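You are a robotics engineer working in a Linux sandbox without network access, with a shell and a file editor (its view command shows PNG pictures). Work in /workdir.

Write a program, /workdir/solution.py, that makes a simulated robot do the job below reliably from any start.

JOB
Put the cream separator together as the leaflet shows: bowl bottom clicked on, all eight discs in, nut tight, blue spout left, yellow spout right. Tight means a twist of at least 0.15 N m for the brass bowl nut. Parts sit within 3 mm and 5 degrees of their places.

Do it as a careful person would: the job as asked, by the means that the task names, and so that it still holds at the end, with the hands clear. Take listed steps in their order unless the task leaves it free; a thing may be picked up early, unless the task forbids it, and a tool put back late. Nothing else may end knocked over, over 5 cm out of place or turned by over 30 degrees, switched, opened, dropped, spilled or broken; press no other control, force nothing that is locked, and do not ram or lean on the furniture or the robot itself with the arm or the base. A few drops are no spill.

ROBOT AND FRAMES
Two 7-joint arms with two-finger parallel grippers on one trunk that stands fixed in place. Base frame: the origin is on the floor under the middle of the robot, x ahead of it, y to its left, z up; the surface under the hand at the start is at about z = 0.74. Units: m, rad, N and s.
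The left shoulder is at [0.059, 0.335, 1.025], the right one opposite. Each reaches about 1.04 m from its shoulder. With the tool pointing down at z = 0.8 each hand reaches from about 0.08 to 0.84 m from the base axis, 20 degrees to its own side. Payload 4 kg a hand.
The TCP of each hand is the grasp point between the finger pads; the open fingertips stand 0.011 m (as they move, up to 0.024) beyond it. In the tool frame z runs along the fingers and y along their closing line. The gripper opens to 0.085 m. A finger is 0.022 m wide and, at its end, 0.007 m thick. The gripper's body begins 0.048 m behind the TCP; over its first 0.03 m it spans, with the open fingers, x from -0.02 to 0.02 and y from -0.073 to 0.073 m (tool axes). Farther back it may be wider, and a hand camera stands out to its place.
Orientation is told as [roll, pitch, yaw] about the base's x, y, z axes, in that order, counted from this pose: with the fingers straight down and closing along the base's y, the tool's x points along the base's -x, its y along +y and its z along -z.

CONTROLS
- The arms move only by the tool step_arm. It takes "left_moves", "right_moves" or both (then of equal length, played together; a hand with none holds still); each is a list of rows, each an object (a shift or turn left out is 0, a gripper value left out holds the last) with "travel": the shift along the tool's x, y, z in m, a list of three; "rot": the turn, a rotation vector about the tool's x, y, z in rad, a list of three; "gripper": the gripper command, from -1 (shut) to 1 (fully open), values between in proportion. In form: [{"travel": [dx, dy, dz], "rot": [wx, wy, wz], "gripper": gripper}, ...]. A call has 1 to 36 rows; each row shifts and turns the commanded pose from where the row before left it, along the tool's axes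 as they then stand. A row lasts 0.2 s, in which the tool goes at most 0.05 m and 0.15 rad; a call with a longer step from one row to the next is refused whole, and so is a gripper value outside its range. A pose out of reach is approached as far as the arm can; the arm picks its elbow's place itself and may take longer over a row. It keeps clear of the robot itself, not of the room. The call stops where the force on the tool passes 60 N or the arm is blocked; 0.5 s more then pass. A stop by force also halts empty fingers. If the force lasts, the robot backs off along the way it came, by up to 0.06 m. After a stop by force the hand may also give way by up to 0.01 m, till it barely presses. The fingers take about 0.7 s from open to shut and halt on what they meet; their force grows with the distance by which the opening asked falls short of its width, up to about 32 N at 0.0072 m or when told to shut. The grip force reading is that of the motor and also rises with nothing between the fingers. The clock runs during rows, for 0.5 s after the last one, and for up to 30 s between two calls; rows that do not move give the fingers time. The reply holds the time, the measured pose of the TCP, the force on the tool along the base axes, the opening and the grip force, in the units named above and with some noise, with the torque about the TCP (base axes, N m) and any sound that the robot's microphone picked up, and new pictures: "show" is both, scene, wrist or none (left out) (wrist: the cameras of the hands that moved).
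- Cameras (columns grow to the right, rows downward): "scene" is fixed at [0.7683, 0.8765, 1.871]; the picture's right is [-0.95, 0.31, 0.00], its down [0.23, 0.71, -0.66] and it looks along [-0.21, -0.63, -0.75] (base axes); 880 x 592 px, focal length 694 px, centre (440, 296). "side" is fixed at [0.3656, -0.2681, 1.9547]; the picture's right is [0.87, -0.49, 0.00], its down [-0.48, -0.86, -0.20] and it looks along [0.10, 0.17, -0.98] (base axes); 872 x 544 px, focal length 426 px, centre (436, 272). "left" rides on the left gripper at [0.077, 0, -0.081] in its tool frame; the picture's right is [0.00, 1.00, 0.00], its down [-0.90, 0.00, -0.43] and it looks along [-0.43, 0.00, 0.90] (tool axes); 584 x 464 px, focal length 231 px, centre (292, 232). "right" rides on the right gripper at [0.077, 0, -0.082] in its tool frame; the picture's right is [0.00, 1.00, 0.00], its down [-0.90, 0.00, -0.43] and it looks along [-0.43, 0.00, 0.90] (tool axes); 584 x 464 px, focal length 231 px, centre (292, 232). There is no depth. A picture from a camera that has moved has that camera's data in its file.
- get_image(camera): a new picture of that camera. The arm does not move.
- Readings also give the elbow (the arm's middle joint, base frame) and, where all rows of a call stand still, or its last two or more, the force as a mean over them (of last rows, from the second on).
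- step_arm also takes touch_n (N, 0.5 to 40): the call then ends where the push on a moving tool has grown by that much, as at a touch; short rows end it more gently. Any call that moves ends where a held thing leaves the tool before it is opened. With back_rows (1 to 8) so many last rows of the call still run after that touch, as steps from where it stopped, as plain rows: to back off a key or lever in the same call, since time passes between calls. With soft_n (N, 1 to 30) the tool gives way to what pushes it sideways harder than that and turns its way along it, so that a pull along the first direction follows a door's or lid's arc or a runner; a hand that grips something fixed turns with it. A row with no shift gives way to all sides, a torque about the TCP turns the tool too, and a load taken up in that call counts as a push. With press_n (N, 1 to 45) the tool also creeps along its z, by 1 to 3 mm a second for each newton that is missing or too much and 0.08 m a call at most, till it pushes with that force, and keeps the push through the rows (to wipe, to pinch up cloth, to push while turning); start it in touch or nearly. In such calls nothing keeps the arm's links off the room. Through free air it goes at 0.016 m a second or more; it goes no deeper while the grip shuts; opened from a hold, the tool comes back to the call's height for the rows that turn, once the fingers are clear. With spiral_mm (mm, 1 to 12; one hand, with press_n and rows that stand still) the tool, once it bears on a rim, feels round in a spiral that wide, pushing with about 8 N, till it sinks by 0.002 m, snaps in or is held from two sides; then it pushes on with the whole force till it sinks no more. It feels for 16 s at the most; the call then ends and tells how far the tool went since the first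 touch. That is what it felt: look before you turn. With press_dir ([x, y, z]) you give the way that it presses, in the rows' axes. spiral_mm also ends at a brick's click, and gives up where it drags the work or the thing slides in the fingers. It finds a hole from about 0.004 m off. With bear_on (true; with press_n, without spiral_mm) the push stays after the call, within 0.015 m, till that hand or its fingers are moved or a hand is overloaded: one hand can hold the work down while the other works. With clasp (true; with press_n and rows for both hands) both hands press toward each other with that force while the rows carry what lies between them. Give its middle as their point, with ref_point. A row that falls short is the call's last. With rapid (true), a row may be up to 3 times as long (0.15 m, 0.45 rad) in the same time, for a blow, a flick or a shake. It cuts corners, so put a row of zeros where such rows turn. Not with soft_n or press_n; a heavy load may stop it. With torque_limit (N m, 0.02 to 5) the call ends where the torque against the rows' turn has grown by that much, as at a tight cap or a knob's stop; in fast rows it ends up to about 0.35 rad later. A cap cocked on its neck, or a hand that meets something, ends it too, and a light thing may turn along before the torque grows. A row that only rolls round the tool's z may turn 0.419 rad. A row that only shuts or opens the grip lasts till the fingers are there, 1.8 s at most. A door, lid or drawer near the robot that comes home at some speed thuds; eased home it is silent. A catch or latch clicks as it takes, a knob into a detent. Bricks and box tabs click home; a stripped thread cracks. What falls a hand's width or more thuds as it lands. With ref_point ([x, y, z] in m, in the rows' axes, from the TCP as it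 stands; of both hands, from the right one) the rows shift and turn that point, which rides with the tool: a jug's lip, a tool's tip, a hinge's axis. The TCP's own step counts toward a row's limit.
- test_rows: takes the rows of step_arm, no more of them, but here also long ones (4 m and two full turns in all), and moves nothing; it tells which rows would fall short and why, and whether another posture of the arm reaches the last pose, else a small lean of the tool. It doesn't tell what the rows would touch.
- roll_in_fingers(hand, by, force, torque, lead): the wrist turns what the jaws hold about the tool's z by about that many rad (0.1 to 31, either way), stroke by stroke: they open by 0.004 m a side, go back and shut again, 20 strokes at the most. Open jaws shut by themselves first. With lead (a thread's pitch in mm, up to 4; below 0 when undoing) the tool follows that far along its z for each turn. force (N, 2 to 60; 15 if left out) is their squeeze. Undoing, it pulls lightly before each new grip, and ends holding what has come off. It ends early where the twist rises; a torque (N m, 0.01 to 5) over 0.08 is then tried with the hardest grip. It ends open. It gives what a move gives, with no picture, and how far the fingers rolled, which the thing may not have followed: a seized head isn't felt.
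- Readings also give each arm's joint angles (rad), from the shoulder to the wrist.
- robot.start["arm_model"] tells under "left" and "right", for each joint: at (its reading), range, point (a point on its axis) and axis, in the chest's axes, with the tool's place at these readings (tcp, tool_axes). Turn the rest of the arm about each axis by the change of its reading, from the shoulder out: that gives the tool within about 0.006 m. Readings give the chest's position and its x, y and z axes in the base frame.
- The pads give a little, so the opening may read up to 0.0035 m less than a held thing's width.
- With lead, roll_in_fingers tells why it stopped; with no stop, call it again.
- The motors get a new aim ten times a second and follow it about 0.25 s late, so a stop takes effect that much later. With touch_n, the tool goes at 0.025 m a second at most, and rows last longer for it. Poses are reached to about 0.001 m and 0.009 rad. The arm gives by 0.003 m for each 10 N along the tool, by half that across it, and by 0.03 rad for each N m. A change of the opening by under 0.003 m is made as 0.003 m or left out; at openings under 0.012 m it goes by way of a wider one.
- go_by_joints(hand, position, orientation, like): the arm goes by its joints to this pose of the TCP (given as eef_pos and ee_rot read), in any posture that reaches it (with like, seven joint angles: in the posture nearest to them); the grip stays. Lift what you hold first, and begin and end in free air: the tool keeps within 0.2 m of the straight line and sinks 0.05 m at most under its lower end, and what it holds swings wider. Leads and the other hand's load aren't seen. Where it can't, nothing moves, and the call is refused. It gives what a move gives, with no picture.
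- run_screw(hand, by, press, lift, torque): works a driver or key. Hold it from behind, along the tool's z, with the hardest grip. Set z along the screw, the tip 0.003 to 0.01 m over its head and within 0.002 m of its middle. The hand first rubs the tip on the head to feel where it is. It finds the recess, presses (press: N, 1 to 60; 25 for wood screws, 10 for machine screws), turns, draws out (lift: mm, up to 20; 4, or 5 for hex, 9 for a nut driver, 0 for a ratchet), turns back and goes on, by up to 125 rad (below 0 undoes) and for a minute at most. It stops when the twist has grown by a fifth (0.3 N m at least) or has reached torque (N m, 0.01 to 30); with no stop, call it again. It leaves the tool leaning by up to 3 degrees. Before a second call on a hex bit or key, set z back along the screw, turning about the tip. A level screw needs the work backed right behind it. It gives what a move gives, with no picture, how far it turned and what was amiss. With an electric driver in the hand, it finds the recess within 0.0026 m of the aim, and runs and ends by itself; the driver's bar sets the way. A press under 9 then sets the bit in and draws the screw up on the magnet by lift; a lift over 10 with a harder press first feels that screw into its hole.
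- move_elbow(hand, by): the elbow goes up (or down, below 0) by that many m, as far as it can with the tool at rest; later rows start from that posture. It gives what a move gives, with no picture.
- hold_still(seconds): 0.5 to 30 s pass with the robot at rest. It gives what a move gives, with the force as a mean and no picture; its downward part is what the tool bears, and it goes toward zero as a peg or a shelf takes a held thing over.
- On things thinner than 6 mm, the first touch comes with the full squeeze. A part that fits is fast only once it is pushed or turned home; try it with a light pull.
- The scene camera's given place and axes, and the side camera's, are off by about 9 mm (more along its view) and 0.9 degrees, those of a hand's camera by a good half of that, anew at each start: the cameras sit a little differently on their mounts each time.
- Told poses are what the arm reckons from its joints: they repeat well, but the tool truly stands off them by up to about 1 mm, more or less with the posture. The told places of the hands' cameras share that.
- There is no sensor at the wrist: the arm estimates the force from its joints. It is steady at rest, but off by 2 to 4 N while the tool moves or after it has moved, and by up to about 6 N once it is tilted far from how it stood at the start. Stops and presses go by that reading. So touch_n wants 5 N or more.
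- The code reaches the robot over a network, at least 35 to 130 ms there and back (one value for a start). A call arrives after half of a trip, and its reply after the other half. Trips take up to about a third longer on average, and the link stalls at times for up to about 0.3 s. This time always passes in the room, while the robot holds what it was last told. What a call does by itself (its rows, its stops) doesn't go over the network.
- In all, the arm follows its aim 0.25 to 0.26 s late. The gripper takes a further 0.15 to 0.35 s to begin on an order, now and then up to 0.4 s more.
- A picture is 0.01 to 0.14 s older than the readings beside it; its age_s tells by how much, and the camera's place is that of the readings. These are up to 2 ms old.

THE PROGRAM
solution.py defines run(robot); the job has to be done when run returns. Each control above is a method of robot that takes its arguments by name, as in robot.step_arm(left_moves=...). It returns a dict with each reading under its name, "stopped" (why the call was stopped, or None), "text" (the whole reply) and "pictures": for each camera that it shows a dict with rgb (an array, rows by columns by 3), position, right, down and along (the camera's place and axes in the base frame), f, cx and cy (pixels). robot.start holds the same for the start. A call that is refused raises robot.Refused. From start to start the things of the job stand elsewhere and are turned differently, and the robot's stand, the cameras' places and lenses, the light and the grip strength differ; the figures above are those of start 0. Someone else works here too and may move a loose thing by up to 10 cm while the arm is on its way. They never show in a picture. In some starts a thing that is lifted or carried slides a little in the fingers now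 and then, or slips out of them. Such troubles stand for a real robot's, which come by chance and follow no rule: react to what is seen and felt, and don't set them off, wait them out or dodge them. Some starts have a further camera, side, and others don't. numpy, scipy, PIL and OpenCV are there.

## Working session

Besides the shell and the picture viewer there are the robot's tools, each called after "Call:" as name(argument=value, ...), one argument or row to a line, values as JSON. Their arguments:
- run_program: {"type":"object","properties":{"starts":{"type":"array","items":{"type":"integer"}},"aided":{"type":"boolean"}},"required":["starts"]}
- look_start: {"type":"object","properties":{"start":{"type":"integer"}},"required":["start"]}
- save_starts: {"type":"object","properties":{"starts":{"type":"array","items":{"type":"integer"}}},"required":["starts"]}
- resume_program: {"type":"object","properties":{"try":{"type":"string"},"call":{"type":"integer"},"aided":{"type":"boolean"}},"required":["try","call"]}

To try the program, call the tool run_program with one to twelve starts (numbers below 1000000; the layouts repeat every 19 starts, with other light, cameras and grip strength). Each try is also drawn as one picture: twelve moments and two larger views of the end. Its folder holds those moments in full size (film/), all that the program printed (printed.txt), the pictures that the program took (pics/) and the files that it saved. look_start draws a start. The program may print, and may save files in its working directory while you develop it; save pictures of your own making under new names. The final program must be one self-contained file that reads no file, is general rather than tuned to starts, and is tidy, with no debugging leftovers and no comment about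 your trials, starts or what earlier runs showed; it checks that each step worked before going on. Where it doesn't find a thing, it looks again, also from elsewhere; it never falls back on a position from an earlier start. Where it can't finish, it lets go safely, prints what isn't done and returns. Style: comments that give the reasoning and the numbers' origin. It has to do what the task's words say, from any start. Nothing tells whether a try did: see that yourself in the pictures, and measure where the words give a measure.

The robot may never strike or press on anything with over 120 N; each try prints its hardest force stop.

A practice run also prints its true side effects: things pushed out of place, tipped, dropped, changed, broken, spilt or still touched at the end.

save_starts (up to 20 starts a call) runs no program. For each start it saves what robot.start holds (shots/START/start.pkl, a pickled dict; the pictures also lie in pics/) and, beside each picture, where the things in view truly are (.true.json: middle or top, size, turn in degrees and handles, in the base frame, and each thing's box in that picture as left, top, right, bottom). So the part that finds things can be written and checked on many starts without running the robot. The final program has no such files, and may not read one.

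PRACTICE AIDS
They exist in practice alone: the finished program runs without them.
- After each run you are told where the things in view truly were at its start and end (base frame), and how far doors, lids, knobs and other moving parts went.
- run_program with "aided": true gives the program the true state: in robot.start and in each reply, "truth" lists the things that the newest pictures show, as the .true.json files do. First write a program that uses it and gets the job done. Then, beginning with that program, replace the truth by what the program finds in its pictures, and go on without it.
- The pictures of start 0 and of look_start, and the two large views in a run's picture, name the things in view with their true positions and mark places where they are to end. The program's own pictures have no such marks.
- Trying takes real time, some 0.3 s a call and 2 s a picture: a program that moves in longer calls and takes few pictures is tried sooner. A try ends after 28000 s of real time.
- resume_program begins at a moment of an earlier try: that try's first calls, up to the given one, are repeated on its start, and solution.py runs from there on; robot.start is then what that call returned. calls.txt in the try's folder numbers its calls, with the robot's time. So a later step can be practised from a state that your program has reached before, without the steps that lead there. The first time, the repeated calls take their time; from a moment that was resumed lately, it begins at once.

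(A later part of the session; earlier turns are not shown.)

View /tmp/o.png

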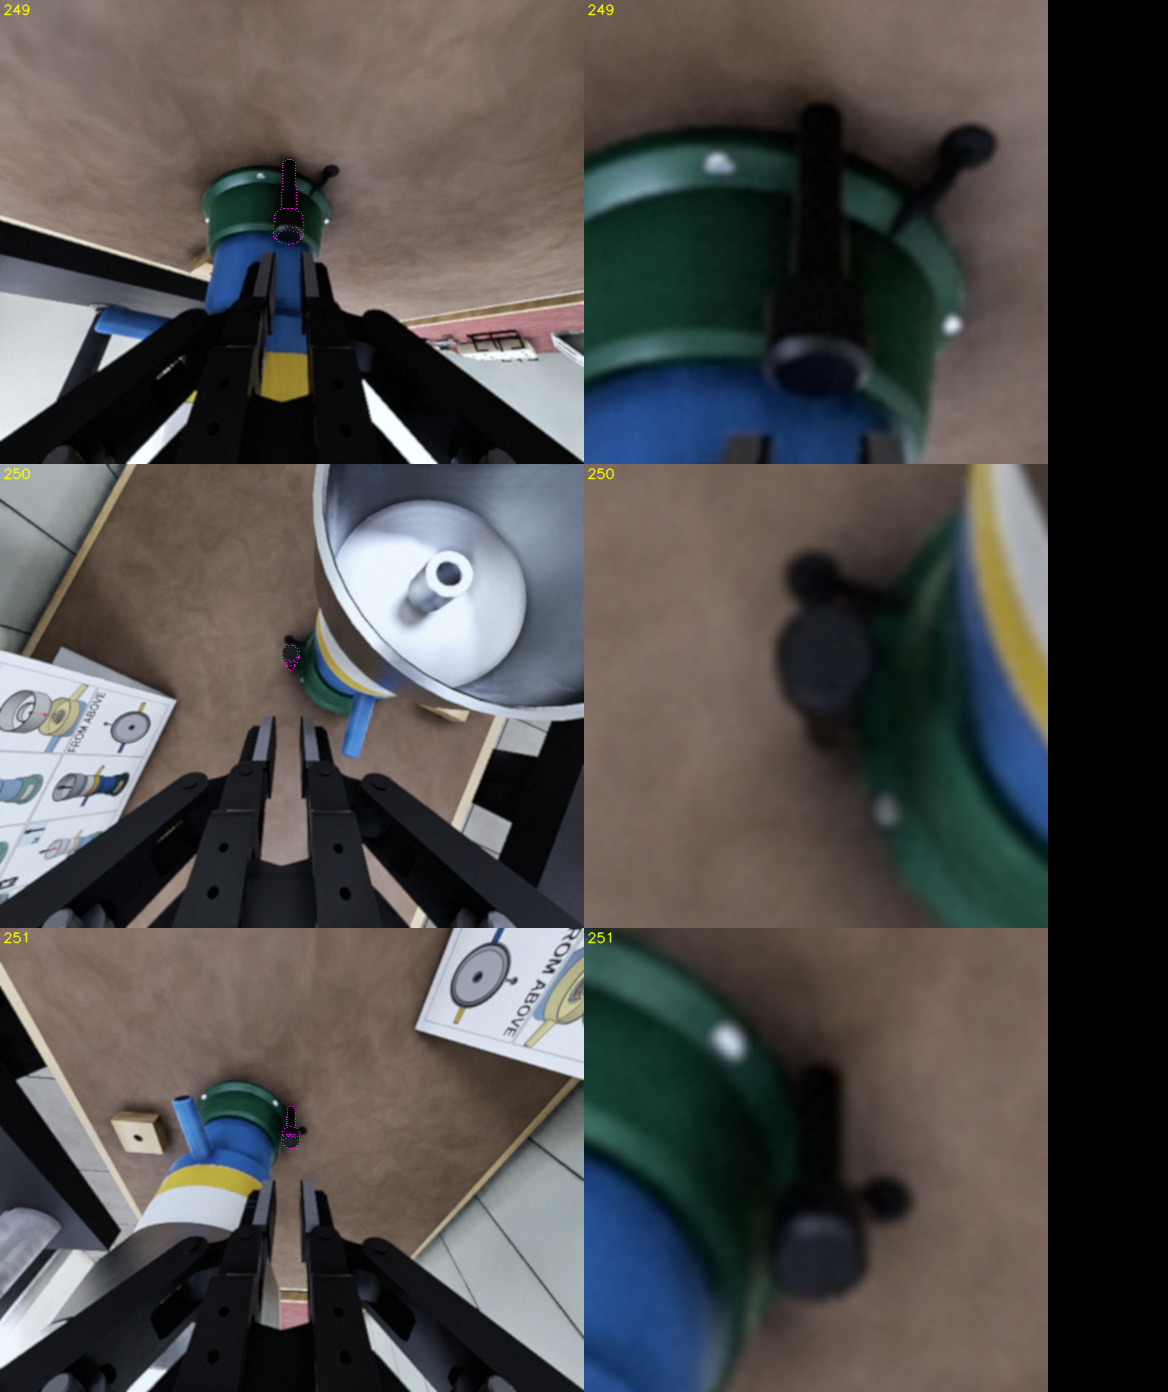

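```bash
cd /workdir; d=$(ls -d runs/028*80); sed -n 225,272p $d/dev.txt | cut -c1-210; grep -i plug $d/dev.txt | head -3; grep -il plug $d/* | head
```

```text
[1141|4651]   check3 0.84 v149 off [-0.6 -1.6 -0.5] axis [-0.6 -1.6] tilt 0.6 turn -9 seat err [5.3 1.1 0. ] tilt 0.0/0
[1147|4662] YELLOW SPOUT left c0.0 (0.573,0.013,0.927 f-39 l0) (0.567,0.020,0.927 f-29 l0)  seat
[1154|4680]   inspect v151 0.84 err [ 1.  -1.4 -0.8] tilt 0.4/0 PROPPED
[1166|4711]   fingers 0.72 v153 err [ 0.2 -1.1 -0.8] tilt 0.7/0 op 2.8 chg [ 0.9 -0.2 -0.2] 0.3
[1166|4713]   held left c0.0 (0.575,0.012,0.972 f-39 l0) (0.566,0.020,0.927 f-30 l0)  seat
[1168|4721]   fingers 0.72 v154 err [ 0.2 -1.7 -0.9] tilt 0.2/1 op 2.8 chg [ 0.1 -0.   0.1] 0.1
[1168|4721]   host 0.68 moved [ 0.3 -2.8] at [538.6 -32.2]
[1177|4754]   lower  [  0.2   0.  145.7] [ 0.9 -2.3  0.1]
[1177|4756]   fingers 0.70 v155 err [ 0.2 -1.5 -0.8] tilt 0.3/0 op 2.8 chg [-0.1  0.  -0.2] 0.3
[1182|4771]   host 0.56 moved [0.1 2.1] at [538.7 -30.1]
[1182|4772]   check1 0.82 v156 off [ 0.3 -1.5 -0.8] axis [ 0.3 -1.5] tilt 0.4 turn 0 seat err [-0.3  0.4  0. ] tilt 0.0/0
[1186|4781]   host 0.59 moved [0.2 0.1] at [538.9 -30.1]
[1186|4782]   check2 0.88 v157 off [ 0.1 -1.7 -1.1] axis [ 0.1 -1.7] tilt 0.4 turn 0 seat err [-0.1  0.4  0. ] tilt 0.0/0
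[1191|4790] FLOAT CHAMBER right c0.0 (0.689,-0.147,0.788 f45 l0) (0.524,0.024,0.960 f15 l0)  seat
[1195|4798]   inspect v158 0.83 err [0.2 0.2 0. ] tilt 0.0/0 
[1208|4836]   fingers 0.78 v160 err [ 0.1 -0.3 -0.6] tilt 0.4/0 op 3.6 chg [-0.1 -1.   0.8] 0.4
[1208|4839]   held right c0.0 (0.689,-0.146,0.823 f45 l0) (0.500,0.008,0.961 f45 l0)  seat
[1218|4885]   fingers 0.76 v161 err [-0.2 -0.3 -0.4] tilt 0.3/0 op 3.6 chg [0.  0.  0.1] 0.2
[1218|4885]   host 0.81 moved [-0.2  0.7] at [538.7 -29.4]
[1224|4904]   lower  [  0.   -0.1 172. ] [-1.5  2.6  0. ]
[1224|4906]   fingers 0.75 v162 err [ 0.5 -0.1 -0.9] tilt 0.1/0 op 3.6 chg [ 0.  0. -0.] 0.1
[1229|4931]   check1 0.82 v163 off [ 0.7 -0.1 -0.1] axis [ 0.7 -1.1] tilt 0.2  seat err [-0.3 -0.3  0. ] tilt 0.0/0
[1232|4938]   check2 0.83 v164 off [0.6 0.1 0. ] axis [ 0.6 -0.9] tilt 0.2  seat err [-0.3 -0.3  0. ] tilt 0.0/0
[1232|4940] FLOAT right c0.2 (0.591,-0.183,0.778 f0 l0) (0.539,-0.030,0.963 f15 l0)  seat
[1236|4946]   inspect v165 0.70 err [-0.2 -0.4  0.5] tilt 0.0/0 
[1247|4968]   fingers 0.64 v167 err [0.6 0.3 0.5] tilt 0.3/1 op 15.5 chg [ 0.1 -0.3  0.4] 0.3
[1247|4970]   held right c0.0 (0.592,-0.183,0.813 f0 l0) (0.539,-0.030,0.963 f14 l0)  seat
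[1254|4990]   fingers 0.65 v168 err [ 0.2 -0.2 -0.3] tilt 0.3/0 op 15.5 chg [-0.1 -0.   0.2] 0.1
[1254|4990]   host 0.84 moved [-0.1  0.3] at [538.6 -29.1]
[1260|5003]   lower  [  0.2   0.1 184.5] [-0.1  0.8 -0.5]
[1260|5005]   fingers 0.61 v169 err [0.6 0.8 0.4] tilt 0.1/0 op 15.5 chg [ 0.1 -0.3 -0.1] 0.4
[1265|5031]   check1 0.79 v170 off [ 1.1 -0.2  1.4] axis [ 1.4 -0.6] tilt 2.2  seat err [-0.1  0.6 -0. ] tilt 0.0/0
[1268|5040]   check2 0.82 v171 off [ 0.5 -0.2  0.8] axis [ 0.7 -0.5] tilt 2.9  seat err [-0.1  0.6 -0. ] tilt 0.0/0
[1268|5042] TANK right c0.0 (0.622,-0.479,0.809 f0 l4) (0.539,-0.099,1.015 f0 l4)  seat
[1272|5052]   inspect v172 0.72 err [ 0.2 -0.1 -0.3] tilt 0.0/0 
[1284|5084]   fingers 0.82 v174 err [-0.1  0.3 -0.4] tilt 0.5/1 op 3.2 chg [-0.7 -0.2 -0.5] 0.7
[1284|5086]   held right c0.0 (0.623,-0.479,0.844 f0 l4) (0.539,-0.099,1.015 f0 l3)  seat
[1293|5120]   fingers 0.79 v175 err [ 0.4 -0.2 -0.9] tilt 0.4/1 op 3.2 chg [ 0.  0. -0.] 0.0
[1293|5120]   host 0.85 moved [-0.2 -0.4] at [538.5 -29.5]
[1299|5147]   lower  [  0.1  -0.3 206. ] [-0.7  2.2 -1.4]
[1299|5149]   fingers 0.81 v176 err [ 0.   0.2 -0.7] tilt 0.2/0 op 3.2 chg [ 0.  -0.1  0. ] 0.0
[1304|5198]   check1 0.74 v177 off [-0.2  0.3 -0.8] axis [ 0.  -0.1] tilt 0.5  seat err [ 0.7 -0.8 -0.2] tilt 0.0/0
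[1307|5207]   check2 0.80 v178 off [-0.1  0.4 -0.7] axis [0.1 0.1] tilt 0.2  seat err [ 0.7 -0.8 -0.2] tilt 0.0/0
[1317|5230] PLUG left c2.9 (0.616,0.010,0.825 f45 l29) (0.529,0.200,0.825 f0 l29)  STOP tilt 0>0>0
[1333|5277] !! plug: not where it was: plug
[1401|5446]   FOUND [('disc', array([538.5, -29.5, 836. ]), 0, False)]
[1415|5477]   FOUND [('plug', array([609.8,   3.6, 780. ]), 0, False)]
[1415|5498] PLUG left c2.9 (0.616,0.010,0.825 f45 l29) (0.529,0.200,0.825 f0 l29)  STOP tilt 0>0>0
[1317|5230] PLUG left c2.9 (0.616,0.010,0.825 f45 l29) (0.529,0.200,0.825 f0 l29)  STOP tilt 0>0>0
[1333|5277] !! plug: not where it was: plug
[1415|5477]   FOUND [('plug', array([609.8,   3.6, 780. ]), 0, False)]
runs/028_start80/dev.txt
runs/028_start80/printed.txt
runs/028_start80/solution.py
runs/028_start80/views00.pkl
runs/028_start80/views01.pkl
runs/028_start80/views02.pkl
runs/028_start80/views03.pkl
runs/028_start80/views04.pkl
runs/028_start80/views05.pklgrep: runs/028_start80/film: Is a directory
grep: runs/028_start80/pics: Is a directory
```

```bash
cd /workdir; d=$(ls -d runs/028*88); tail -48 $d/dev.txt | cut -c1-200
```

```text
[1360|3643]   lower TOUCH [-145.6  185.7   28.3] [-0.5 -0.8 -0.1]
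[1365|3653]   set down
[1375|3680]   CANNOT right (0.399,0.105,0.878 f-40 l37) (0.420,0.174,0.758 f89 l64) right hand would fall short: row 12, 13, 14, 15, 16, 17, 18, 19, 20, 21, 22, 23, 24 (row 12: joint 1 at its end (1 i
[1375|3682]   CANNOT right (0.399,0.105,0.878 f-40 l37) (0.420,0.254,0.758 f89 l64) right hand would fall short: row 11, 12, 13, 14, 15, 16, 17, 18, 19, 20, 21, 22, 23, 24, 25, 26, 27, 28, 29, 30, 31,
[1375|3684]   CANNOT right (0.399,0.105,0.878 f-40 l37) (0.400,0.094,0.758 f89 l64) right hand would fall short: row 12, 13, 14, 15, 16, 17, 18, 19, 20, 21, 22 (row 12: joint 1 at its end (1 is at the
[1375|3685] DISC left c3.8 (0.399,0.105,0.773 f-40 l37) (0.400,0.106,0.758 f-90 l64)  STOP tilt 124>25>0
[1383|3704]   inspect v195 0.50 err [1.  1.5 5.1] tilt 173.8/180 PROPPED
[1383|3714] DISC left c22.0 (0.412,0.096,0.778 f-20 l37) (0.393,0.112,0.774 f-24 l26)  STOP tilt 173>124>124
[1395|3729]   inspect v197 0.76 err [-0.1 -0.2 -0.3] tilt 177.9/180 PROPPED
[1395|3741] DISC left c22.0 (0.411,0.091,0.772 f-17 l40) (0.393,0.112,0.774 f-24 l26)  STOP tilt 177>124>124
[1408|3763]   inspect v199 0.77 err [-0.  -0.3 -0.2] tilt 178.3/180 PROPPED
[1420|3801]   fingers 0.64 v201 err [ 0.6 -0.2 -0.9] tilt 179.3/180 op 61.3 chg [-0.   0.3  0.4] 1.5
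[1420|3806]   held left c22.0 (0.411,0.091,0.808 f-17 l40) (0.393,0.112,0.775 f-24 l25)  STOP tilt 179>124>124
[1423|3818]   fingers 0.71 v202 err [-0.4  0.  -0.3] tilt 123.8/124 op 61.3 chg [-0.2  0.   0.1] 0.5
[1429|3839]   lower  [-145.4  185.5   25.1] [-2.4 -0.8  4.7]
[1435|3853]   set down
[1445|3883]   CANNOT right (0.399,0.105,0.878 f-40 l37) (0.420,0.174,0.758 f89 l64) right hand would fall short: row 12, 13, 14, 15, 16, 17, 18, 19, 20, 21, 22, 23, 24 (row 12: joint 1 at its end (1 i
[1445|3887]   CANNOT right (0.399,0.105,0.878 f-40 l37) (0.420,0.254,0.758 f89 l64) right hand would fall short: row 11, 12, 13, 14, 15, 16, 17, 18, 19, 20, 21, 22, 23, 24, 25, 26, 27, 28, 29, 30, 31,
[1445|3891]   CANNOT right (0.399,0.105,0.878 f-40 l37) (0.400,0.094,0.758 f89 l64) right hand would fall short: row 12, 13, 14, 15, 16, 17, 18, 19, 20, 21, 22 (row 12: joint 1 at its end (1 is at the
[1445|3891] DISC left c3.8 (0.399,0.105,0.773 f-40 l37) (0.400,0.106,0.758 f-90 l64)  STOP tilt 124>25>0
[1453|3915]   inspect v204 0.53 no truth PROPPED
[1453|3929] DISC left c22.0 (0.417,0.092,0.775 f-19 l32) (0.393,0.112,0.774 f-24 l26)  STOP tilt 168>124>124
[1464|3953]   inspect v206 0.78 no truth PROPPED
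[1464|3966] DISC left c22.0 (0.417,0.088,0.772 f-15 l41) (0.393,0.112,0.774 f-24 l26)  STOP tilt 178>124>124
[1477|3992]   inspect v208 0.72 no truth PROPPED
[1488|4024]   fingers 0.61 v210 err [ 0.4 -0.1 -0.9] tilt 179.3/179 op 61.6 chg [-0.2 -0.   0.3] 0.5
[1488|4028]   held left c22.0 (0.417,0.088,0.808 f-16 l41) (0.394,0.113,0.773 f-13 l36)  STOP tilt 179>124>124
[1491|4037]   fingers 0.70 v211 err [ 0.1 -0.3 -0.8] tilt 124.0/124 op 61.6 chg [-0.2  0.   0. ] 0.4
[1496|4049]   lower TOUCH [-144.8  185.5   28. ] [-1.9 -0.6  0. ]
[1502|4060]   set down
[1512|4089]   CANNOT right (0.399,0.105,0.878 f-40 l37) (0.420,0.174,0.758 f89 l64) right hand would fall short: row 12, 13, 14, 15, 16, 17, 18, 19, 20, 21, 22, 23, 24 (row 12: joint 1 at its end (1 i
[1512|4092]   CANNOT right (0.399,0.105,0.878 f-40 l37) (0.420,0.254,0.758 f89 l64) right hand would fall short: row 11, 12, 13, 14, 15, 16, 17, 18, 19, 20, 21, 22, 23, 24, 25, 26, 27, 28, 29, 30, 31,
[1512|4095]   CANNOT right (0.399,0.105,0.878 f-40 l37) (0.400,0.094,0.758 f89 l64) right hand would fall short: row 12, 13, 14, 15, 16, 17, 18, 19, 20, 21, 22 (row 12: joint 1 at its end (1 is at the
[1512|4096] DISC left c3.8 (0.399,0.105,0.773 f-40 l37) (0.400,0.106,0.758 f-90 l64)  STOP tilt 124>25>0
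[1520|4115]   inspect v213 0.58 err [0.3 1.4 1.1] tilt 173.2/180 PROPPED
[1527|4132] DISC right c22.0 (0.410,0.095,0.776 f76 l16) (0.420,0.243,0.772 f76 l46)  STOP tilt 173>124>124
[1535|4149]   inspect v215 0.80 err [-0.4  1.1  0.2] tilt 176.5/180 PROPPED
[1546|4173]   fingers 0.74 v217 err [-0.4  2.7  0.7] tilt 176.6/180 op 61.6 chg [-0.  -1.1  0.2] 0.4
[1546|4175]   held right c22.0 (0.410,0.093,0.811 f76 l12) (0.422,0.162,0.772 f62 l47)  STOP tilt 176>124>124
[1549|4183]   fingers 0.58 v218 err [ 0.  -0.4  0.9] tilt 121.5/121 op 61.6 chg [-0.   0.2 -0.1] 3.0
[1556|4201]   lower  [-117.8  248.    26.8] [-1.4  2.5  4.5]
[1561|4216]   set down
[1572|4245] DISC left c3.9 (0.420,0.179,0.769 f-90 l64) (0.400,0.098,0.762 f-90 l34)  STOP tilt 124>25>0
[1582|4268]   inspect v220 0.46 err [2.  2.2 1.5] tilt 166.3/180 PROPPED
[1588|4286] DISC right c22.0 (0.420,0.188,0.772 f68 l52) (0.413,0.097,0.774 f20 l26)  STOP tilt 166>124>124
[1599|4312]   inspect v222 0.84 err [ 0.1  1.  -1.1] tilt 178.2/180 PROPPED
[1599|4312] !! Gave up: the disc couldn't be put in. Not done: disc, disc, top disc, hood, nut, blue spout, yellow spout, float chamber, float, tank, plug
[1604|4325] END peak MB 226 cpu 238
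```

```bash
cd /workdir; grep -H "STOP tilt" runs/02[0-8]*/dev.txt | grep -v "tilt 0>0>0\|held" | grep -v "028_start88" | sed 's/runs\///; s/\/dev.txt//' | awk '{print $1,$2,$3,$4,$5,$(NF-1),$NF}' | grep -v "BOTTOM" | uniq -f2 | head -70; echo; d=$(ls -d runs/028*88); grep -n "STOP\|!!\|FOUND\|inspect.*180" $d/dev.txt | head -40 | cut -c1-170
```

```text
024_start49:[657|1662] HOOD left c3.1 (0.514,0.431,0.782 tilt 117>12>0
025_start67:[819|1378] DISC left c4.4 (0.251,0.222,0.773 tilt 124>25>0

35:[251|564] !! disc: stopped in row 5 (right hand): the held thing left the tool; the commanded pose is now the measured one
37:[274|616]   FOUND [('disc', array([448. ,  57.8, 753. ]), 0, False)]
84:[473|1169] !! disc: the fingers shut to 16 mm, which isn't the disc
87:[495|1224] !! disc: the fingers shut to 16 mm, which isn't the disc
109:[599|1469] !! disc: the disc has turned in the fingers
187:[916|2517] !! disc: the disc has been moved
188:[925|2540]   FOUND [('disc', array([653.7, 373.9, 753. ]), 0, False)]
194:[948|2607] !! disc: stopped in row 6 (left hand): the held thing left the tool; the commanded pose is now the measured one
195:[959|2632]   FOUND [('disc', array([654. , 228.7, 753. ]), 180, False)]
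196:[966|2650] DISC right c22.0 (0.652,0.224,0.774 f59 l29) (0.399,0.114,0.774 f78 l27)  STOP tilt 179>124>124
199:[985|2702]   held right c22.0 (0.651,0.225,0.808 f60 l30) (0.398,0.114,0.774 f67 l32)  STOP tilt 179>124>124
203:[1002|2779] DISC right c3.6 (0.398,0.101,0.769 f89 l65) (0.398,0.102,0.762 f134 l34)  STOP tilt 124>25>0
204:[1018|2796]   inspect v150 0.68 err [-0.7 -0.2  1.3] tilt 171.2/180 PROPPED
205:[1018|2810] DISC right c22.0 (0.403,0.081,0.776 f72 l21) (0.399,0.114,0.774 f78 l27)  STOP tilt 171>124>124
206:[1029|2826]   inspect v152 0.79 err [-0.9  0.2 -0.1] tilt 179.2/180 PROPPED
207:[1036|2844] DISC left c22.0 (0.409,0.081,0.773 f-17 l40) (0.393,0.112,0.774 f-24 l26)  STOP tilt 179>124>124
208:[1044|2864]   inspect v154 0.78 err [ 0.4 -0.3 -0.1] tilt 178.8/180 PROPPED
210:[1057|2901]   held left c22.0 (0.410,0.080,0.808 f-17 l40) (0.393,0.113,0.774 f-13 l34)  STOP tilt 179>124>124
214:[1082|2967] DISC right c3.7 (0.399,0.105,0.773 f-40 l37) (0.420,0.174,0.758 f89 l64)  STOP tilt 124>25>0
215:[1091|2987]   inspect v159 0.59 err [1.  1.7 3.1] tilt 171.1/180 PROPPED
216:[1099|3004] DISC left c22.0 (0.413,0.091,0.776 f-28 l33) (0.393,0.112,0.774 f-24 l26)  STOP tilt 171>124>124
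217:[1106|3024]   inspect v161 0.77 err [-0.   0.5 -0.7] tilt 178.5/180 PROPPED
218:[1114|3040] DISC right c22.0 (0.409,0.093,0.774 f79 l19) (0.421,0.244,0.773 f77 l36)  STOP tilt 178>124>124
219:[1122|3059]   inspect v163 0.83 err [-0.6  0.8 -0.7] tilt 178.3/180 PROPPED
221:[1134|3094]   held right c22.0 (0.409,0.093,0.810 f79 l21) (0.423,0.165,0.773 f65 l39)  STOP tilt 178>124>124
225:[1162|3167] DISC left c3.9 (0.420,0.179,0.769 f-90 l64) (0.400,0.098,0.762 f-90 l34)  STOP tilt 124>25>0
226:[1172|3194]   inspect v168 0.48 err [3.2 1.8 8.6] tilt 163.3/180 PROPPED
227:[1172|3211] DISC left c5.5 (0.420,0.204,0.776 f-81 l73) (0.394,0.106,0.774 f-45 l34)  STOP tilt 163>55>0
228:[1186|3227]   inspect v170 0.77 err [1.1 0.6 3.3] tilt 178.1/180 PROPPED
229:[1193|3241] DISC right c22.0 (0.418,0.192,0.777 f70 l28) (0.399,0.114,0.774 f78 l27)  STOP tilt 178>124>124
230:[1201|3256]   inspect v172 0.81 err [0.4 0.3 1.5] tilt 179.5/180 PROPPED
232:[1214|3290]   held right c22.0 (0.417,0.191,0.809 f70 l30) (0.398,0.115,0.774 f66 l32)  STOP tilt 177>124>124
236:[1227|3342] DISC right c3.6 (0.398,0.101,0.769 f89 l65) (0.398,0.102,0.762 f134 l34)  STOP tilt 124>25>0
237:[1243|3358]   inspect v177 0.73 err [-1.1 -0.5  1.9] tilt 174.5/180 PROPPED
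238:[1243|3369] DISC right c22.0 (0.397,0.080,0.776 f71 l24) (0.399,0.114,0.774 f78 l27)  STOP tilt 174>124>124
239:[1254|3384]   inspect v179 0.78 err [-0.6  0.4  0.2] tilt 178.5/180 PROPPED
240:[1261|3399] DISC left c22.0 (0.405,0.082,0.773 f-18 l41) (0.393,0.112,0.774 f-24 l26)  STOP tilt 178>124>124
241:[1269|3419]   inspect v181 0.78 err [-0.  -0.1 -0.4] tilt 178.3/180 PROPPED
243:[1280|3450]   held left c22.0 (0.406,0.082,0.808 f-18 l41) (0.394,0.113,0.774 f-13 l35)  STOP tilt 179>124>124
250:[1305|3511] DISC left c3.8 (0.399,0.105,0.773 f-40 l37) (0.400,0.106,0.758 f-90 l64)  STOP tilt 124>25>0
```

```bash
cd /workdir; d=$(ls -d runs/025*67); grep -n -B6 -A14 "tilt 124>25" $d/dev.txt | cut -c1-190 | head -50; grep -h "FOUND" runs/02[0-8]*/dev.txt | sed 's/.*FOUND//' | awk '{print}' | cut -c1-120 | grep -v ", 0, False" | head -40
```

```text
111-[629|1127]      ['heard: thud']
112-[681|1195]   FOUND [('disc', array([488.2,  69.6, 842. ]), 0, False)]
113-[735|1266]   FOUND [('disc', array([488.2,  69.6, 842. ]), 0, False)]
114-[788|1336]   FOUND [('disc', array([488.2,  69.6, 842. ]), 0, False)]
115-[807|1357]   FOUND [('disc', array([255.8, 219.2, 758.3]), 124, False)]
116-[807|1374]   CANNOT right (0.252,0.219,0.878 f1 l34) (0.334,0.300,0.758 f0 l64) right hand would fall short: row 30, 31, 32, 33, 34, 35 (row 30: the arm would meet the other arm; short b
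117:[819|1378] DISC left c4.4 (0.251,0.222,0.773 f6 l37) (0.340,0.306,0.758 f-90 l64)  STOP tilt 124>25>0
118-[833|1395] !! disc: not where it was: disc
119-[901|1476]   FOUND [('disc', array([488.2,  69.6, 842. ]), 0, False)]
120-[901|1476] !! Gave up: the disc couldn't be put in. Not done: disc, top disc, hood, nut, blue spout, yellow spout, float chamber, float, tank, plug
121-[908|1482] END peak MB 226 cpu 131
 [('disc', array([488.8, 140.7, 754.2]), 6, True)]
 [('disc', array([431.8, -88.6, 756.3]), 3, True)]
 [('hood', array([520.6, 432.3, 775.5]), 118, False)]
 [('yellow spout', array([ 506.6, -321.9,  756. ]), 180, False)]
 [('bowl bottom', array([670.1, 116.2, 764.4]), 109, False)]
 [('bowl bottom', array([730.1, 136.9, 764.4]), 109, False)]
 [('bowl bottom', array([771.5,   1.1, 764.4]), 109, False)]
 [('bowl bottom', array([780.6,  -7. , 764.4]), 109, False)]
 [('disc', array([255.8, 219.2, 758.3]), 124, False)]
 [('plug', array([ 478.8, -207.8,  749. ]), 85, False)]
 [('float', array([ 593.8, -108.5,  750.5]), 180, False)]
 [('float', array([ 594.8, -107.9,  750.5]), 180, False)]
 [('plug', array([562.3, -70.5, 749. ]), 85, False)]
 [('disc', array([654. , 228.7, 753. ]), 180, False)]
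 [('disc', array([819.4, 465.7, 758.3]), 124, False)]
```

```bash
cd /workdir; d=$(ls -d runs/028*87); grep -n -A45 "^\[[0-9|]*\] FLOAT [lr]" $d/dev.txt | cut -c1-190 | head -90
```

```text
261:[1287|4899] FLOAT right c0.6 (0.802,-0.060,0.779 f14 l29) (0.631,0.017,0.964 f14 l29)  seat
262-[1291|4906]   inspect v174 0.76 err [ 0.1 -0.2  0.5] tilt 0.0/0 
263-[1302|4931]   fingers 0.38 v176 err [-0.5 -0.3 -1.2] tilt 0.7/0 op 15.6 chg [-0.1 -0.2 -0.1] 0.3
264-[1302|4932]   held right c0.6 (0.802,-0.060,0.814 f15 l29) (0.631,0.017,0.964 f14 l30)  seat
265-[1308|4950]   fingers 0.53 v177 err [-1.  -0.1 -0. ] tilt 0.8/0 op 15.6 chg [-0.1  0.2 -0.1] 0.8
266-[1308|4950]   host 0.82 moved [-0.6 -0.1] at [637.2  19.2]
267-[1316|4970]   lower  [  0.1  -0.2 184.5] [ 0. -1.  0.]
268-[1316|4972]   fingers 0.63 v178 err [ 0.3 -0.2  8.3] tilt 3.7/1 op 15.6 chg [ 5.1  0.1 -6.8] 4.2
269-[1316|4972] !! float: the float isn't seen to have reached its seat
270-[1320|4997]   held right c0.9 (0.630,0.017,0.996 f14 l31) (0.628,0.018,0.955 f14 l34)  seat
271-[1321|5001]   fingers 0.50 v179 err [-0.1  0.1  8.2] tilt 3.2/4 op 15.6 chg [-0.2  0.1 -0.2] 2.8
272-[1321|5002]   host 0.80 moved [-0.5 -0.3] at [636.7  18.9]
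273-[1329|5036]   lower TOUCH [  1.   -0.5 194.4] [ 0.3 -0.3  0. ]
274-[1331|5057]   lower TOUCH [  0.7  -0.5 194. ] [ 1.  -0.3 -2. ]
275-[1348|5334]   SPIRAL [  1.1   0.8 192.5] 
276-[1348|5334] !! float: the float stays 9 mm too high
277-[1352|5368]   held right c1.0 (0.628,0.018,0.994 f14 l36) (0.627,0.017,0.954 f14 l37)  seat
278-[1353|5374]   fingers 0.46 v180 err [-0.7 -0.2  7.9] tilt 1.1/0 op 15.6 chg [-0.9 -0.2 -0.5] 1.1
279-[1353|5374]   host 0.81 moved [-1.8 -0.5] at [635.   18.4]
280-[1361|5408]   lower TOUCH [  0.4   0.2 192.5] [ 0.5 -0.7 -0.4]
281-[1362|5421]   lower TOUCH [  0.2  -0.2 192.4] [-0.1  0.1 -0.4]
282-[1379|5608]   SPIRAL [  0.4   0.  192.3] 
283-[1379|5608] !! float: the float stays 8 mm too high
284-[1383|5629]   held right c0.9 (0.626,0.016,0.994 f13 l38) (0.626,0.019,0.954 f0 l38)  seat
285-[1385|5640]   fingers 0.46 v181 err [-2.  -0.3  7.2] tilt 1.1/1 op 15.6 chg [-0.6 -0.1 -0.3] 1.1
286-[1385|5640]   host 0.80 moved [-2.  -1.1] at [632.9  17.3]
287-[1391|5659]   lower TOUCH [  0.3   0.4 192.3] [-2.5 -0.4 -0.2]
288-[1393|5669]   lower TOUCH [ -0.1   0.8 192. ] [-1.4 -0.2 -0.8]
289-[1410|5862]   SPIRAL [  1.2   1.9 191.9] 
290-[1410|5862] !! float: the float stays 8 mm too high
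291-[1414|5890]   held right c1.9 (0.626,0.020,0.994 f0 l39) (0.475,0.173,0.770 f59 l39)  STOP tilt 1>0>0
292-[1419|5911]   fingers 0.37 v182 err [-1.8 -0.9  6.8] tilt 1.4/2 op 15.6 chg [-0.3 -0.3 -0.1] 1.0
293-[1425|5927]   lower TOUCH [-153.2  163.     7.6] [ 0.2  2.2 -1.8]
294-[1431|5937]   set down
295:[1435|5943] FLOAT left c0.3 (0.480,0.180,0.780 f0 l15) (0.633,0.017,0.964 f-14 l14)  seat
296-[1439|5948]   inspect v183 0.78 err [0.6 0.1 0.5] tilt 0.0/0 
297-[1448|5969]   fingers 0.70 v185 err [0.9 0.5 0.7] tilt 0.1/0 op 16.0 chg [-0.1  0.6  0.2] 0.4
298-[1448|5970]   held left c0.3 (0.481,0.181,0.815 f0 l15) (0.633,0.018,0.964 f-45 l15)  seat
299-[1455|5985]   fingers 0.68 v186 err [ 0.4 -0.3  0. ] tilt 0.4/0 op 16.0 chg [-0.   0.1  0.1] 0.4
300-[1455|5985]   host 0.84 moved [1.5 1.4] at [634.5  18.7]
301-[1463|6005]   lower  [  0.4  -0.1 184.6] [ 2.6 -0.3  2.2]
302-[1463|6007]   fingers 0.61 v187 err [ 0.2 -0.1  0.6] tilt 0.5/0 op 16.0 chg [ 0.2 -0.1 -0.4] 0.8
303-[1467|6023]   check1 0.77 v188 off [0.7 0.3 1.3] axis [0.8 0.2] tilt 1.3  seat err [-0.4 -0.4 -0. ] tilt 0.0/0
304-[1471|6032]   check2 0.83 v189 off [0.9 0.4 1.8] axis [1.  0.3] tilt 1.6  seat err [-0.4 -0.4 -0. ] tilt 0.0/0
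305-[1476|6040] TANK right c0.1 (0.691,-0.287,0.809 f15 l4) (0.565,0.019,1.015 f89 l4)  seat
306-[1479|6048]   inspect v190 0.70 err [ 0.   0.5 -0.3] tilt 0.0/0 
307-[1490|6074]   fingers 0.77 v192 err [-0.5 -0.6 -0.7] tilt 1.3/1 op 3.2 chg [-0.9 -0.1 -0.9] 1.0
308-[1490|6076]   held right c0.1 (0.691,-0.286,0.844 f15 l4) (0.566,0.019,1.015 f90 l3)  seat
309-[1498|6098]   fingers 0.77 v193 err [ 0.1 -0.2 -0.6] tilt 0.1/0 op 3.2 chg [-0.  -0.1 -0.2] 0.1
310-[1498|6098]   host 0.87 moved [0.4 0.2] at [634.8  18.9]
311-[1503|6111]   lower  [ -0.1  -0.3 206. ] [ 2.  -1.6 -2.2]
312-[1503|6113]   fingers 0.81 v194 err [ 0.1  0.1 -0.7] tilt 0.1/0 op 3.2 chg [ 0.  -0.1 -0.1] 0.0
313-[1509|6129]   check1 0.75 v195 off [-0.3 -1.1 -1.2] axis [-0.2 -1.2] tilt 0.3  seat err [ 1.   0.8 -0.2] tilt 0.0/0
314-[1513|6139]   check2 0.80 v196 off [-0.4 -0.8 -1.1] axis [-0.2 -0.9] tilt 0.1  seat err [ 1.   0.8 -0.2] tilt 0.0/0
315-[1521|6155] PLUG left c1.0 (0.747,0.098,0.823 f-75 l45) (0.623,0.022,1.038 f-15 l45)  seat
316-[1525|6163]   inspect v197 0.73 no truth 
317-[1536|6193]   fingers 0.51 v199 no truth op 21.6 chg [ 0.1  0.4 -0.1] 0.8
318-[1536|6195]   held left c0.9 (0.747,0.099,0.857 f-74 l44) (0.624,0.026,1.037 f-30 l45)  seat
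319-[1546|6221]   fingers 0.59 v200 no truth op 21.6 chg [-0.1  0.1 -0.1] 0.3
320-[1546|6221]   host 0.64 moved [0.1 0.3] at [634.9  19.2]
321-[1553|6267]   lower  [  0.4   0.3 215.2] [0.  1.6 0.1]
322-[1553|6269]   fingers 0.60 v201 no truth op 21.6 chg [ 0. -0.  0.] 0.1
323-[1558|6311]   check1 0.64 v202 off [0.8 0.1 0.2] axis [ 0.8 -0.1] tilt 0.5  seat no truth
324-[1562|6321]   check2 0.68 v203 off [ 2.  -0.4 -1.2] axis [ 1.9 -0.7] tilt 0.2  seat no truth
325-[1573|6346]   SIGHT blue turned -2.3 [ 1.9 -0.3] v204 | amber [ 2.1 -1.2] blue [1.7 0.3] y-93 float [ 2.1 -0.2] tank [ 1.1 -0.2] yell [2.5 0. ] y-97
326-[1578|6357]   SIGHT yell turned -6.1 [ 2.1 -0.7] v205 | amber [ 2.1 -1.2] blue [1.7 0.3] y-93 float [ 2.1 -0.2] tank [ 1.1 -0.2] yell [2.5 0. ] y-97
327-[1579|6360] !! spouts: the blue spout's pipe isn't seen
328-[1580|6363]   SIGHT blue turned -3.3 [ 1.7 -0.1] v207 | amber [ 2.1 -1.2] blue [1.7 0.3] y-93 float [ 2.1 -0.2] tank [ 1.1 -0.2] yell [2.5 0. ] y-97
329-[1582|6367]   SIGHT blue turned -3.3 [1.5 0. ] v208 | amber [ 2.1 -1.2] blue [1.7 0.3] y-93 float [ 2.1 -0.2] tank [ 1.1 -0.2] yell [2.5 0. ] y-97
330-[1590|6407]   turned op 16.8 [2.8 2.6 0.8] [1.7 1.  0.1]
331-[1591|6422]   SIGHT yell turned -4.1 [ 2.2 -1.8] v209 | amber [ 1.1 -1.2] blue [1.1 0.3] y-90 float [ 1.1 -0.2] tank [ 0.1 -0.2] yell [ 2.  -0.8] y-94
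332-[1602|6577]   turned op 16.8 [0.3 0.7 0.9] [-2.1  1.   1.9]
333-[1610|6613]   SIGHT blue turned 1.0 [ 1.1 -0.2] v210 | amber [ 0.1 -0.2] blue [ 1.1 -0.7] y-90 float [0.1 0.8] tank [-0.9 -0.2] yell [1.6 0.2] y-89
334-[1611|6615]   SIGHT yell turned 0.0 [ 1.9 -1.3] v211 | amber [ 0.1 -0.2] blue [ 1.1 -0.7] y-90 float [0.1 0.8] tank [-0.9 -0.2] yell [1.6 0.2] y-89
335-[1611|6615] SPOIL 0 -8
336-[1625|6638]   SIGHT blue turned 0.0 [ 1.8 -0.5] v212 | amber [ 0.1 -0.2] blue [ 1.1 -0.7] y-90 float [0.1 0.8] tank [-0.9 -0.2] yell [1.6 0.2] y-89
337-[1630|6649]   SIGHT yell turned 8.0 [ 1.7 -1.5] v213 | amber [ 0.1 -0.2] blue [ 1.1 -0.7] y-90 float [0.1 0.8] tank [-0.9 -0.2] yell [1.6 0.2] y-89
338-[1631|6652]   SIGHT blue turned 1.0 [ 1.1 -0.5] v214 | amber [ 0.1 -0.2] blue [ 1.1 -0.7] y-90 float [0.1 0.8] tank [-0.9 -0.2] yell [1.6 0.2] y-89
339-[1639|6690]   turned op 16.8 [3.8 1.8 0.7] [ 1.8 -0.9  0.2]
340-[1640|6700]   SIGHT yell turned 8.0 [ 1.4 -0.8] v215 | amber [0.1 0.8] blue [1.1 0.3] y-90 float [0.1 1.8] tank [-0.9  0.8] yell [1.1 0.3] y-90
```

```bash
cd /workdir; ls -t dev | head -30; cat dev/x28.py; sed -n '/===== dev wrapper/,$p' runs/027_start66/solution.py | sed -n '/hook(Scene/,$p' | head -5; tail -50 runs/027_start66/solution.py; cut -c1-170 runs/027_start66/dev.txt | tail -70
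```

```text
x28.py
wrap.py
rv.py
x_state.py
state.py
low.py
x_rel.py
yaw.py
rs.py
dry.py
shape.py
off.py
an.sh
pl.py
scenes.pkl
rims.py
bh.py
ed.py
x_disc.py
x_short.py
build.sh
t19.py
pt.py
vt.py
t18.py
t17.py
t16.py
t15.py
t14.py
t13.py

_check = Job.check; _FORCE = [2]
def check(s, th, st):
    seen, good = _check(s, th, st)
    if st is FIRST_DISC and good and _FORCE[0]:
        _FORCE[0] -= 1; s.now.remedies = 0; s.now.bias = -0.7 * MM * unit(axis(seen.pose) * (1, 1, 0)); D('  forced retake'); return seen, False
    return seen, good
Job.check = check
_true_up = Job.true_up
def true_up(s):
    r = _true_up(s); steps = [st for st in STEPS if st.facing]
    for a, b in ((0, -8), (6, 0)):
        D('SPOIL', a, b); steps[0].facing += a; steps[1].facing += b; _true_up(s); steps[0].facing -= a; steps[1].facing -= b
        D('MEND'); r = _true_up(s)
    return r
Job.true_up = true_up
    job.to_do = STEPS[sum(t.fitted for t in T) - 1:]; job.tight = True
    return next(h for h in job.hands if h.side == _B['side'])

def run(robot):
    job = Job(robot); hand = restore(job); disc = next(t for t in job.scene.fitted() if t.kind is DISC)
    def truth():
        t = min((t for t in _TR[0] if 'separator disc' in t['name']), key=lambda t: norm(t['centre'] - disc.middle))
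        return t['tilt'], t['centre'][2]
    def tools_for(outward, height):
        point = place(disc.pose) + height * MM * UP
        facings, leans = lattice(np.arctan2(*outward[1::-1]) + np.array([-90, 90]) * DEG, [35 * DEG, 45 * DEG]).T
        return facings, leans
    def hold(outward):
        a = np.arctan2(*outward[1::-1])
        facings, leans = lattice(a + np.array([0, 180]) * DEG, [32 * DEG, 40 * DEG]).T
        h, tool = job.handiest(posture(place(disc.pose) + 22.5 * MM * UP, facings, leans) @ shift(10 * MM, 0, -finger_reach(25.6 * MM)), disc)
        h.set_jaws(.04); job.go(h, raised(tool, .02)); h.hit(raised(tool, .01)); h.hit(tool); h.set_jaws(0)
        D('   hold', h.side, desc(tool), 'op %.1f' % (h.opening / MM), h.reading('wrist_force'))
        return h, tool
    def spoil(outward):
        h, tool = hold(outward)
        h.hit(raised(tool, 9 * MM)); h.hit(shift(*1.0 * MM * outward) @ raised(tool, 9 * MM)); h.set_jaws(.034); h.glide(raised(h.pose, LIFT))
    def nudge2(seen, r0, z0, r1, z1):
        outward = unit(-axis(seen.pose) * (1, 1, 0))
        facings, leans = lattice(np.arctan2(*outward[1::-1]) + np.array([-90, 90]) * DEG, [30 * DEG, 45 * DEG]).T
        tip = place(disc.pose) + ((r1 + 7) * outward + z1 * UP) * MM
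        h, tool = job.handiest(posture(tip, facings, leans) @ shift(11 * MM, 0, -finger_reach(0)), disc)
        outside = shift(*((r0 - r1) * outward + (z0 - z1) * UP) * MM) @ tool
        h.set_jaws(0); job.go(h, raised(outside, 0.02)); h.hit(outside)
        met = h.glide(tool, step=2 * MM, touch_n=7); D('   nudge', h.side, 'met' * met, (place(h.pose) - place(tool)) / MM, h.reading('wrist_force'))
        h.glide(outside, raised(outside, LIFT), step=0.012)
    def regrip(seen):
        outward = unit(-axis(seen.pose) * (1, 1, 0))
        h, tool = hold(outward)
        about = frame(origin=place(disc.pose) + 24 * MM * UP)
        level = about @ turn(unit(swing(axis(seen.pose), UP)) * 5 * DEG) @ inverse(about)
        h.hit(raised(tool, 4 * MM)); tool = shift(*-0.7 * MM * outward) @ level @ tool; h.hit(raised(tool, 4 * MM))
        h.glide(raised(tool, -1.5 * MM), step=2 * MM); D('   down', h.reading('wrist_force')); h.set_jaws(.034); h.glide(raised(h.pose, LIFT))
    outward, k = None, 0
    for n in range(34):
        try:
            seen, good = job.check(disc); t = truth(); now = unit(-axis(seen.pose) * (1, 1, 0))
            D('TRUTH', t, 'seen %.1f high side %d' % (tilt(seen.pose) / DEG, np.arctan2(*now[1::-1]) / DEG))
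            if t[0] >= 3:
                outward = now if outward is None else outward
                D('  remedy', 'ABC'[k % 3])
                [lambda: nudge2(seen, 39, 9, 25, 9), lambda: nudge2(seen, 36, 6.5, 24.5, 11), lambda: regrip(seen)][k % 3](); k += 1
            else: spoil(outward)
        except Trouble as e:
            D('trouble', e); job.recover(STEPS[2])
[730|951]   check1 0.61 v41 off [-0.4 -0.6 -0.2] axis [-0.4 -0.6] tilt 1.2  seat err [-0.3 -0.8 -1. ] tilt 0.0/6
[734|959]   check2 0.59 v42 off [-0.1 -0.2 -0.6] axis [-0.1 -0.2] tilt 1.6  seat err [-0.3 -0.8 -1. ] tilt 0.0/6
[734|959] TRUTH (6, 0.831) seen 1.6 high side -71
[734|959]   remedy C
[749|980]    hold left (0.586,-0.076,0.865 f-71 l31) op 24.3 [ 4.  -2.   1.8]
[755|995]    down [4.  2.1 4.8]
[759|1001]   check1 0.68 v43 off [ 1.5  2.  10.6] axis [1.5 2. ] tilt 0.5  seat err [-0.3 -0.8 -1. ] tilt 0.0/5
[763|1005]   check2 0.57 v44 off [1.2 0.6 0.4] axis [1.2 0.6] tilt 1.0  seat err [-0.3 -0.8 -1. ] tilt 0.0/5
[763|1005] TRUTH (5, 0.831) seen 1.0 high side -100
[763|1005]   remedy A
[773|1019]    nudge left  [ 0.1 -0.   0.1] [ 1.3 -0.7 -0.9]
[777|1025]   check1 0.66 v45 off [-2.4  1.5  9.8] axis [-2.4  1.5] tilt 2.7  seat err [-0.3 -0.8 -1. ] tilt 0.0/5
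[781|1031]   check2 0.68 v46 off [1.1 1.5 2.3] axis [1.1 1.5] tilt 4.8  seat err [-0.3 -0.8 -1. ] tilt 0.0/5
[788|1043]   check3 0.67 v47 off [1.  1.6 2.8] axis [1.  1.6] tilt 4.7  seat err [-0.3 -0.8 -1. ] tilt 0.0/5
[788|1043] TRUTH (5, 0.831) seen 4.7 high side 72
[788|1043]   remedy B
[797|1058]    nudge left  [-0. -0. -0.] [1.2 1.4 1.2]
[800|1065]   check1 0.58 v48 off [0.8 0.7 1.8] axis [0.8 0.7] tilt 0.6  seat err [ 0.7 -0.8 -1. ] tilt 0.0/5
[804|1073]   check2 0.59 v49 off [1.2 0.2 0.6] axis [1.2 0.2] tilt 0.8  seat err [ 0.7 -0.8 -1. ] tilt 0.0/5
[804|1073] TRUTH (5, 0.831) seen 0.8 high side -158
[804|1073]   remedy C
[818|1094]    hold right (0.584,-0.081,0.865 f21 l31) op 24.3 [-0.6 -0.5  0.5]
[821|1105]    down [-4.1 -2.5  5.5]
[827|1116]   check1 0.58 v50 off [-0.5  0.1  0.7] axis [-0.5  0.1] tilt 1.3  seat err [-1.3  0.2 -1. ] tilt 0.0/5
[832|1124]   check2 0.68 v51 off [1.1 0.2 0.7] axis [1.1 0.2] tilt 5.0  seat err [-1.3  0.2 -1. ] tilt 0.0/5
[832|1124] TRUTH (5, 0.831) seen 5.0 high side 15
[832|1124]   remedy A
[845|1139]    nudge left  [-0.2 -0.4  0. ] [4.7 1.  1.3]
[848|1144]   check1 0.53 v52 off [ 1.1  0.6 -0.5] axis [1.1 0.6] tilt 0.8  seat err [-0.3  0.2  0. ] tilt 0.0/0
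[853|1148]   check2 0.61 v53 off [ 1.3  0.9 -0.1] axis [1.3 0.9] tilt 0.6  seat err [-0.3  0.2  0. ] tilt 0.0/0
[853|1148] TRUTH (0, 0.83) seen 0.6 high side -96
[868|1164]    hold right (0.585,-0.083,0.865 f54 l31) op 24.3 [ 0.1 -0.5 -0.2]
[878|1181]   check1 0.56 v54 off [-0.5  0.   0.2] axis [-0.5  0. ] tilt 0.3  seat err [-0.3  0.2  0. ] tilt 0.0/0
[882|1186]   check2 0.67 v55 off [-0.2  0.2  0. ] axis [-0.2  0.2] tilt 0.7  seat err [-0.3  0.2  0. ] tilt 0.0/0
[882|1186] TRUTH (0, 0.83) seen 0.7 high side 32
[895|1207]    hold right (0.585,-0.083,0.865 f54 l31) op 24.0 [-0.5 -1.5 -0.2]
[904|1224]   check1 0.55 v56 off [-0.2  0.2  0. ] axis [-0.2  0.2] tilt 0.7  seat err [-0.3  0.2  0. ] tilt 0.0/0
[908|1229]   check2 0.69 v57 off [-0.1  0.1  0.1] axis [-0.1  0.1] tilt 0.6  seat err [-0.3  0.2  0. ] tilt 0.0/0
[908|1229] TRUTH (0, 0.83) seen 0.6 high side 12
[919|1244]    hold right (0.585,-0.083,0.865 f54 l31) op 24.0 [ 0.3 -1.4 -0.2]
[926|1257]   check1 0.66 v58 off [-0.1 -0.5  1.1] axis [-0.1 -0.5] tilt 1.4  seat err [-1.3  0.2 -1. ] tilt 0.0/4
[931|1264]   check2 0.71 v59 off [0.3 0.1 0.4] axis [0.3 0.1] tilt 4.1  seat err [-1.3  0.2 -1. ] tilt 0.0/4
[931|1264] TRUTH (4, 0.831) seen 4.1 high side 39
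[931|1264]   remedy B
[945|1282]    nudge left  [ 0.2 -0.   0.2] [3.  0.7 0.7]
[949|1287]   check1 0.56 v60 off [ 1.7  1.6 -0.5] axis [1.7 1.6] tilt 1.3  seat err [-0.3  0.2  0. ] tilt 0.0/0
[953|1294]   check2 0.64 v61 off [1.6 2.  0.8] axis [1.6 2. ] tilt 0.5  seat err [-0.3  0.2  0. ] tilt 0.0/0
[953|1294] TRUTH (0, 0.83) seen 0.5 high side -108
[972|1317]   UNFOLD left [-0.6  0.   0.   1.6  0.   1.5  0.6]
[980|1327]    hold right (0.585,-0.083,0.865 f54 l31) op 24.0 [-1.1  0.  -0.4]
[990|1347]   check1 0.58 v62 off [-0.5  0.2  0.6] axis [-0.5  0.2] tilt 1.8  seat err [-1.3  1.2 -1. ] tilt 0.0/6
[994|1354]   check2 0.64 v63 off [-0.6  0.   1.2] axis [-0.6  0. ] tilt 2.0  seat err [-1.3  1.2 -1. ] tilt 0.0/6
[994|1354] TRUTH (6, 0.831) seen 2.0 high side 154
[994|1354]   remedy C
[1007|1368]    hold left (0.584,-0.078,0.865 f-25 l32) op 24.0 [ 1.4 -0.7  2.5]
[1012|1381]    down [-2.3  3.7  7.5]
[1017|1389]   check1 0.57 v64 off [ 1.4 -0.1  0.9] axis [ 1.4 -0.1] tilt 1.4  seat err [-1.3  1.2 -1. ] tilt 0.0/4
[1021|1394]   check2 0.60 v65 off [ 2.3 -0.6  0.5] axis [ 2.3 -0.6] tilt 0.6  seat err [-1.3  1.2 -1. ] tilt 0.0/4
[1021|1394] TRUTH (4, 0.831) seen 0.6 high side 2
[1021|1394]   remedy A
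[1029|1405]    nudge left  [ 0.  -0.   0.1] [3.  0.1 2.2]
[1033|1411]   check1 0.58 v66 off [ 2.3 -0.7 -0.1] axis [ 2.3 -0.7] tilt 3.8  seat err [-1.3  1.2  0. ] tilt 0.0/0
[1037|1416]   check2 0.66 v67 off [ 2.3 -0.1 -0.4] axis [ 2.3 -0.1] tilt 0.7  seat err [-1.3  1.2  0. ] tilt 0.0/0
[1037|1416] TRUTH (0, 0.83) seen 0.7 high side -153
[1051|1433]    hold right (0.585,-0.083,0.865 f54 l31) op 24.0 [ 0.3 -0.3  1. ]
[1061|1453]   check1 0.54 v68 off [ 0.2 -0.2  0.7] axis [ 0.2 -0.2] tilt 0.4  seat err [-1.3  1.2 -1. ] tilt 0.0/5
[1065|1459]   check2 0.63 v69 off [0.3 0.  0.5] axis [0.3 0. ] tilt 1.1  seat err [-1.3  1.2 -1. ] tilt 0.0/5
[1065|1459] TRUTH (5, 0.831) seen 1.1 high side 125
[1065|1459]   remedy B
[1074|1476]    nudge right  [ 0.1 -0.   0.2] [ 0.   0.1 -0.9]
```

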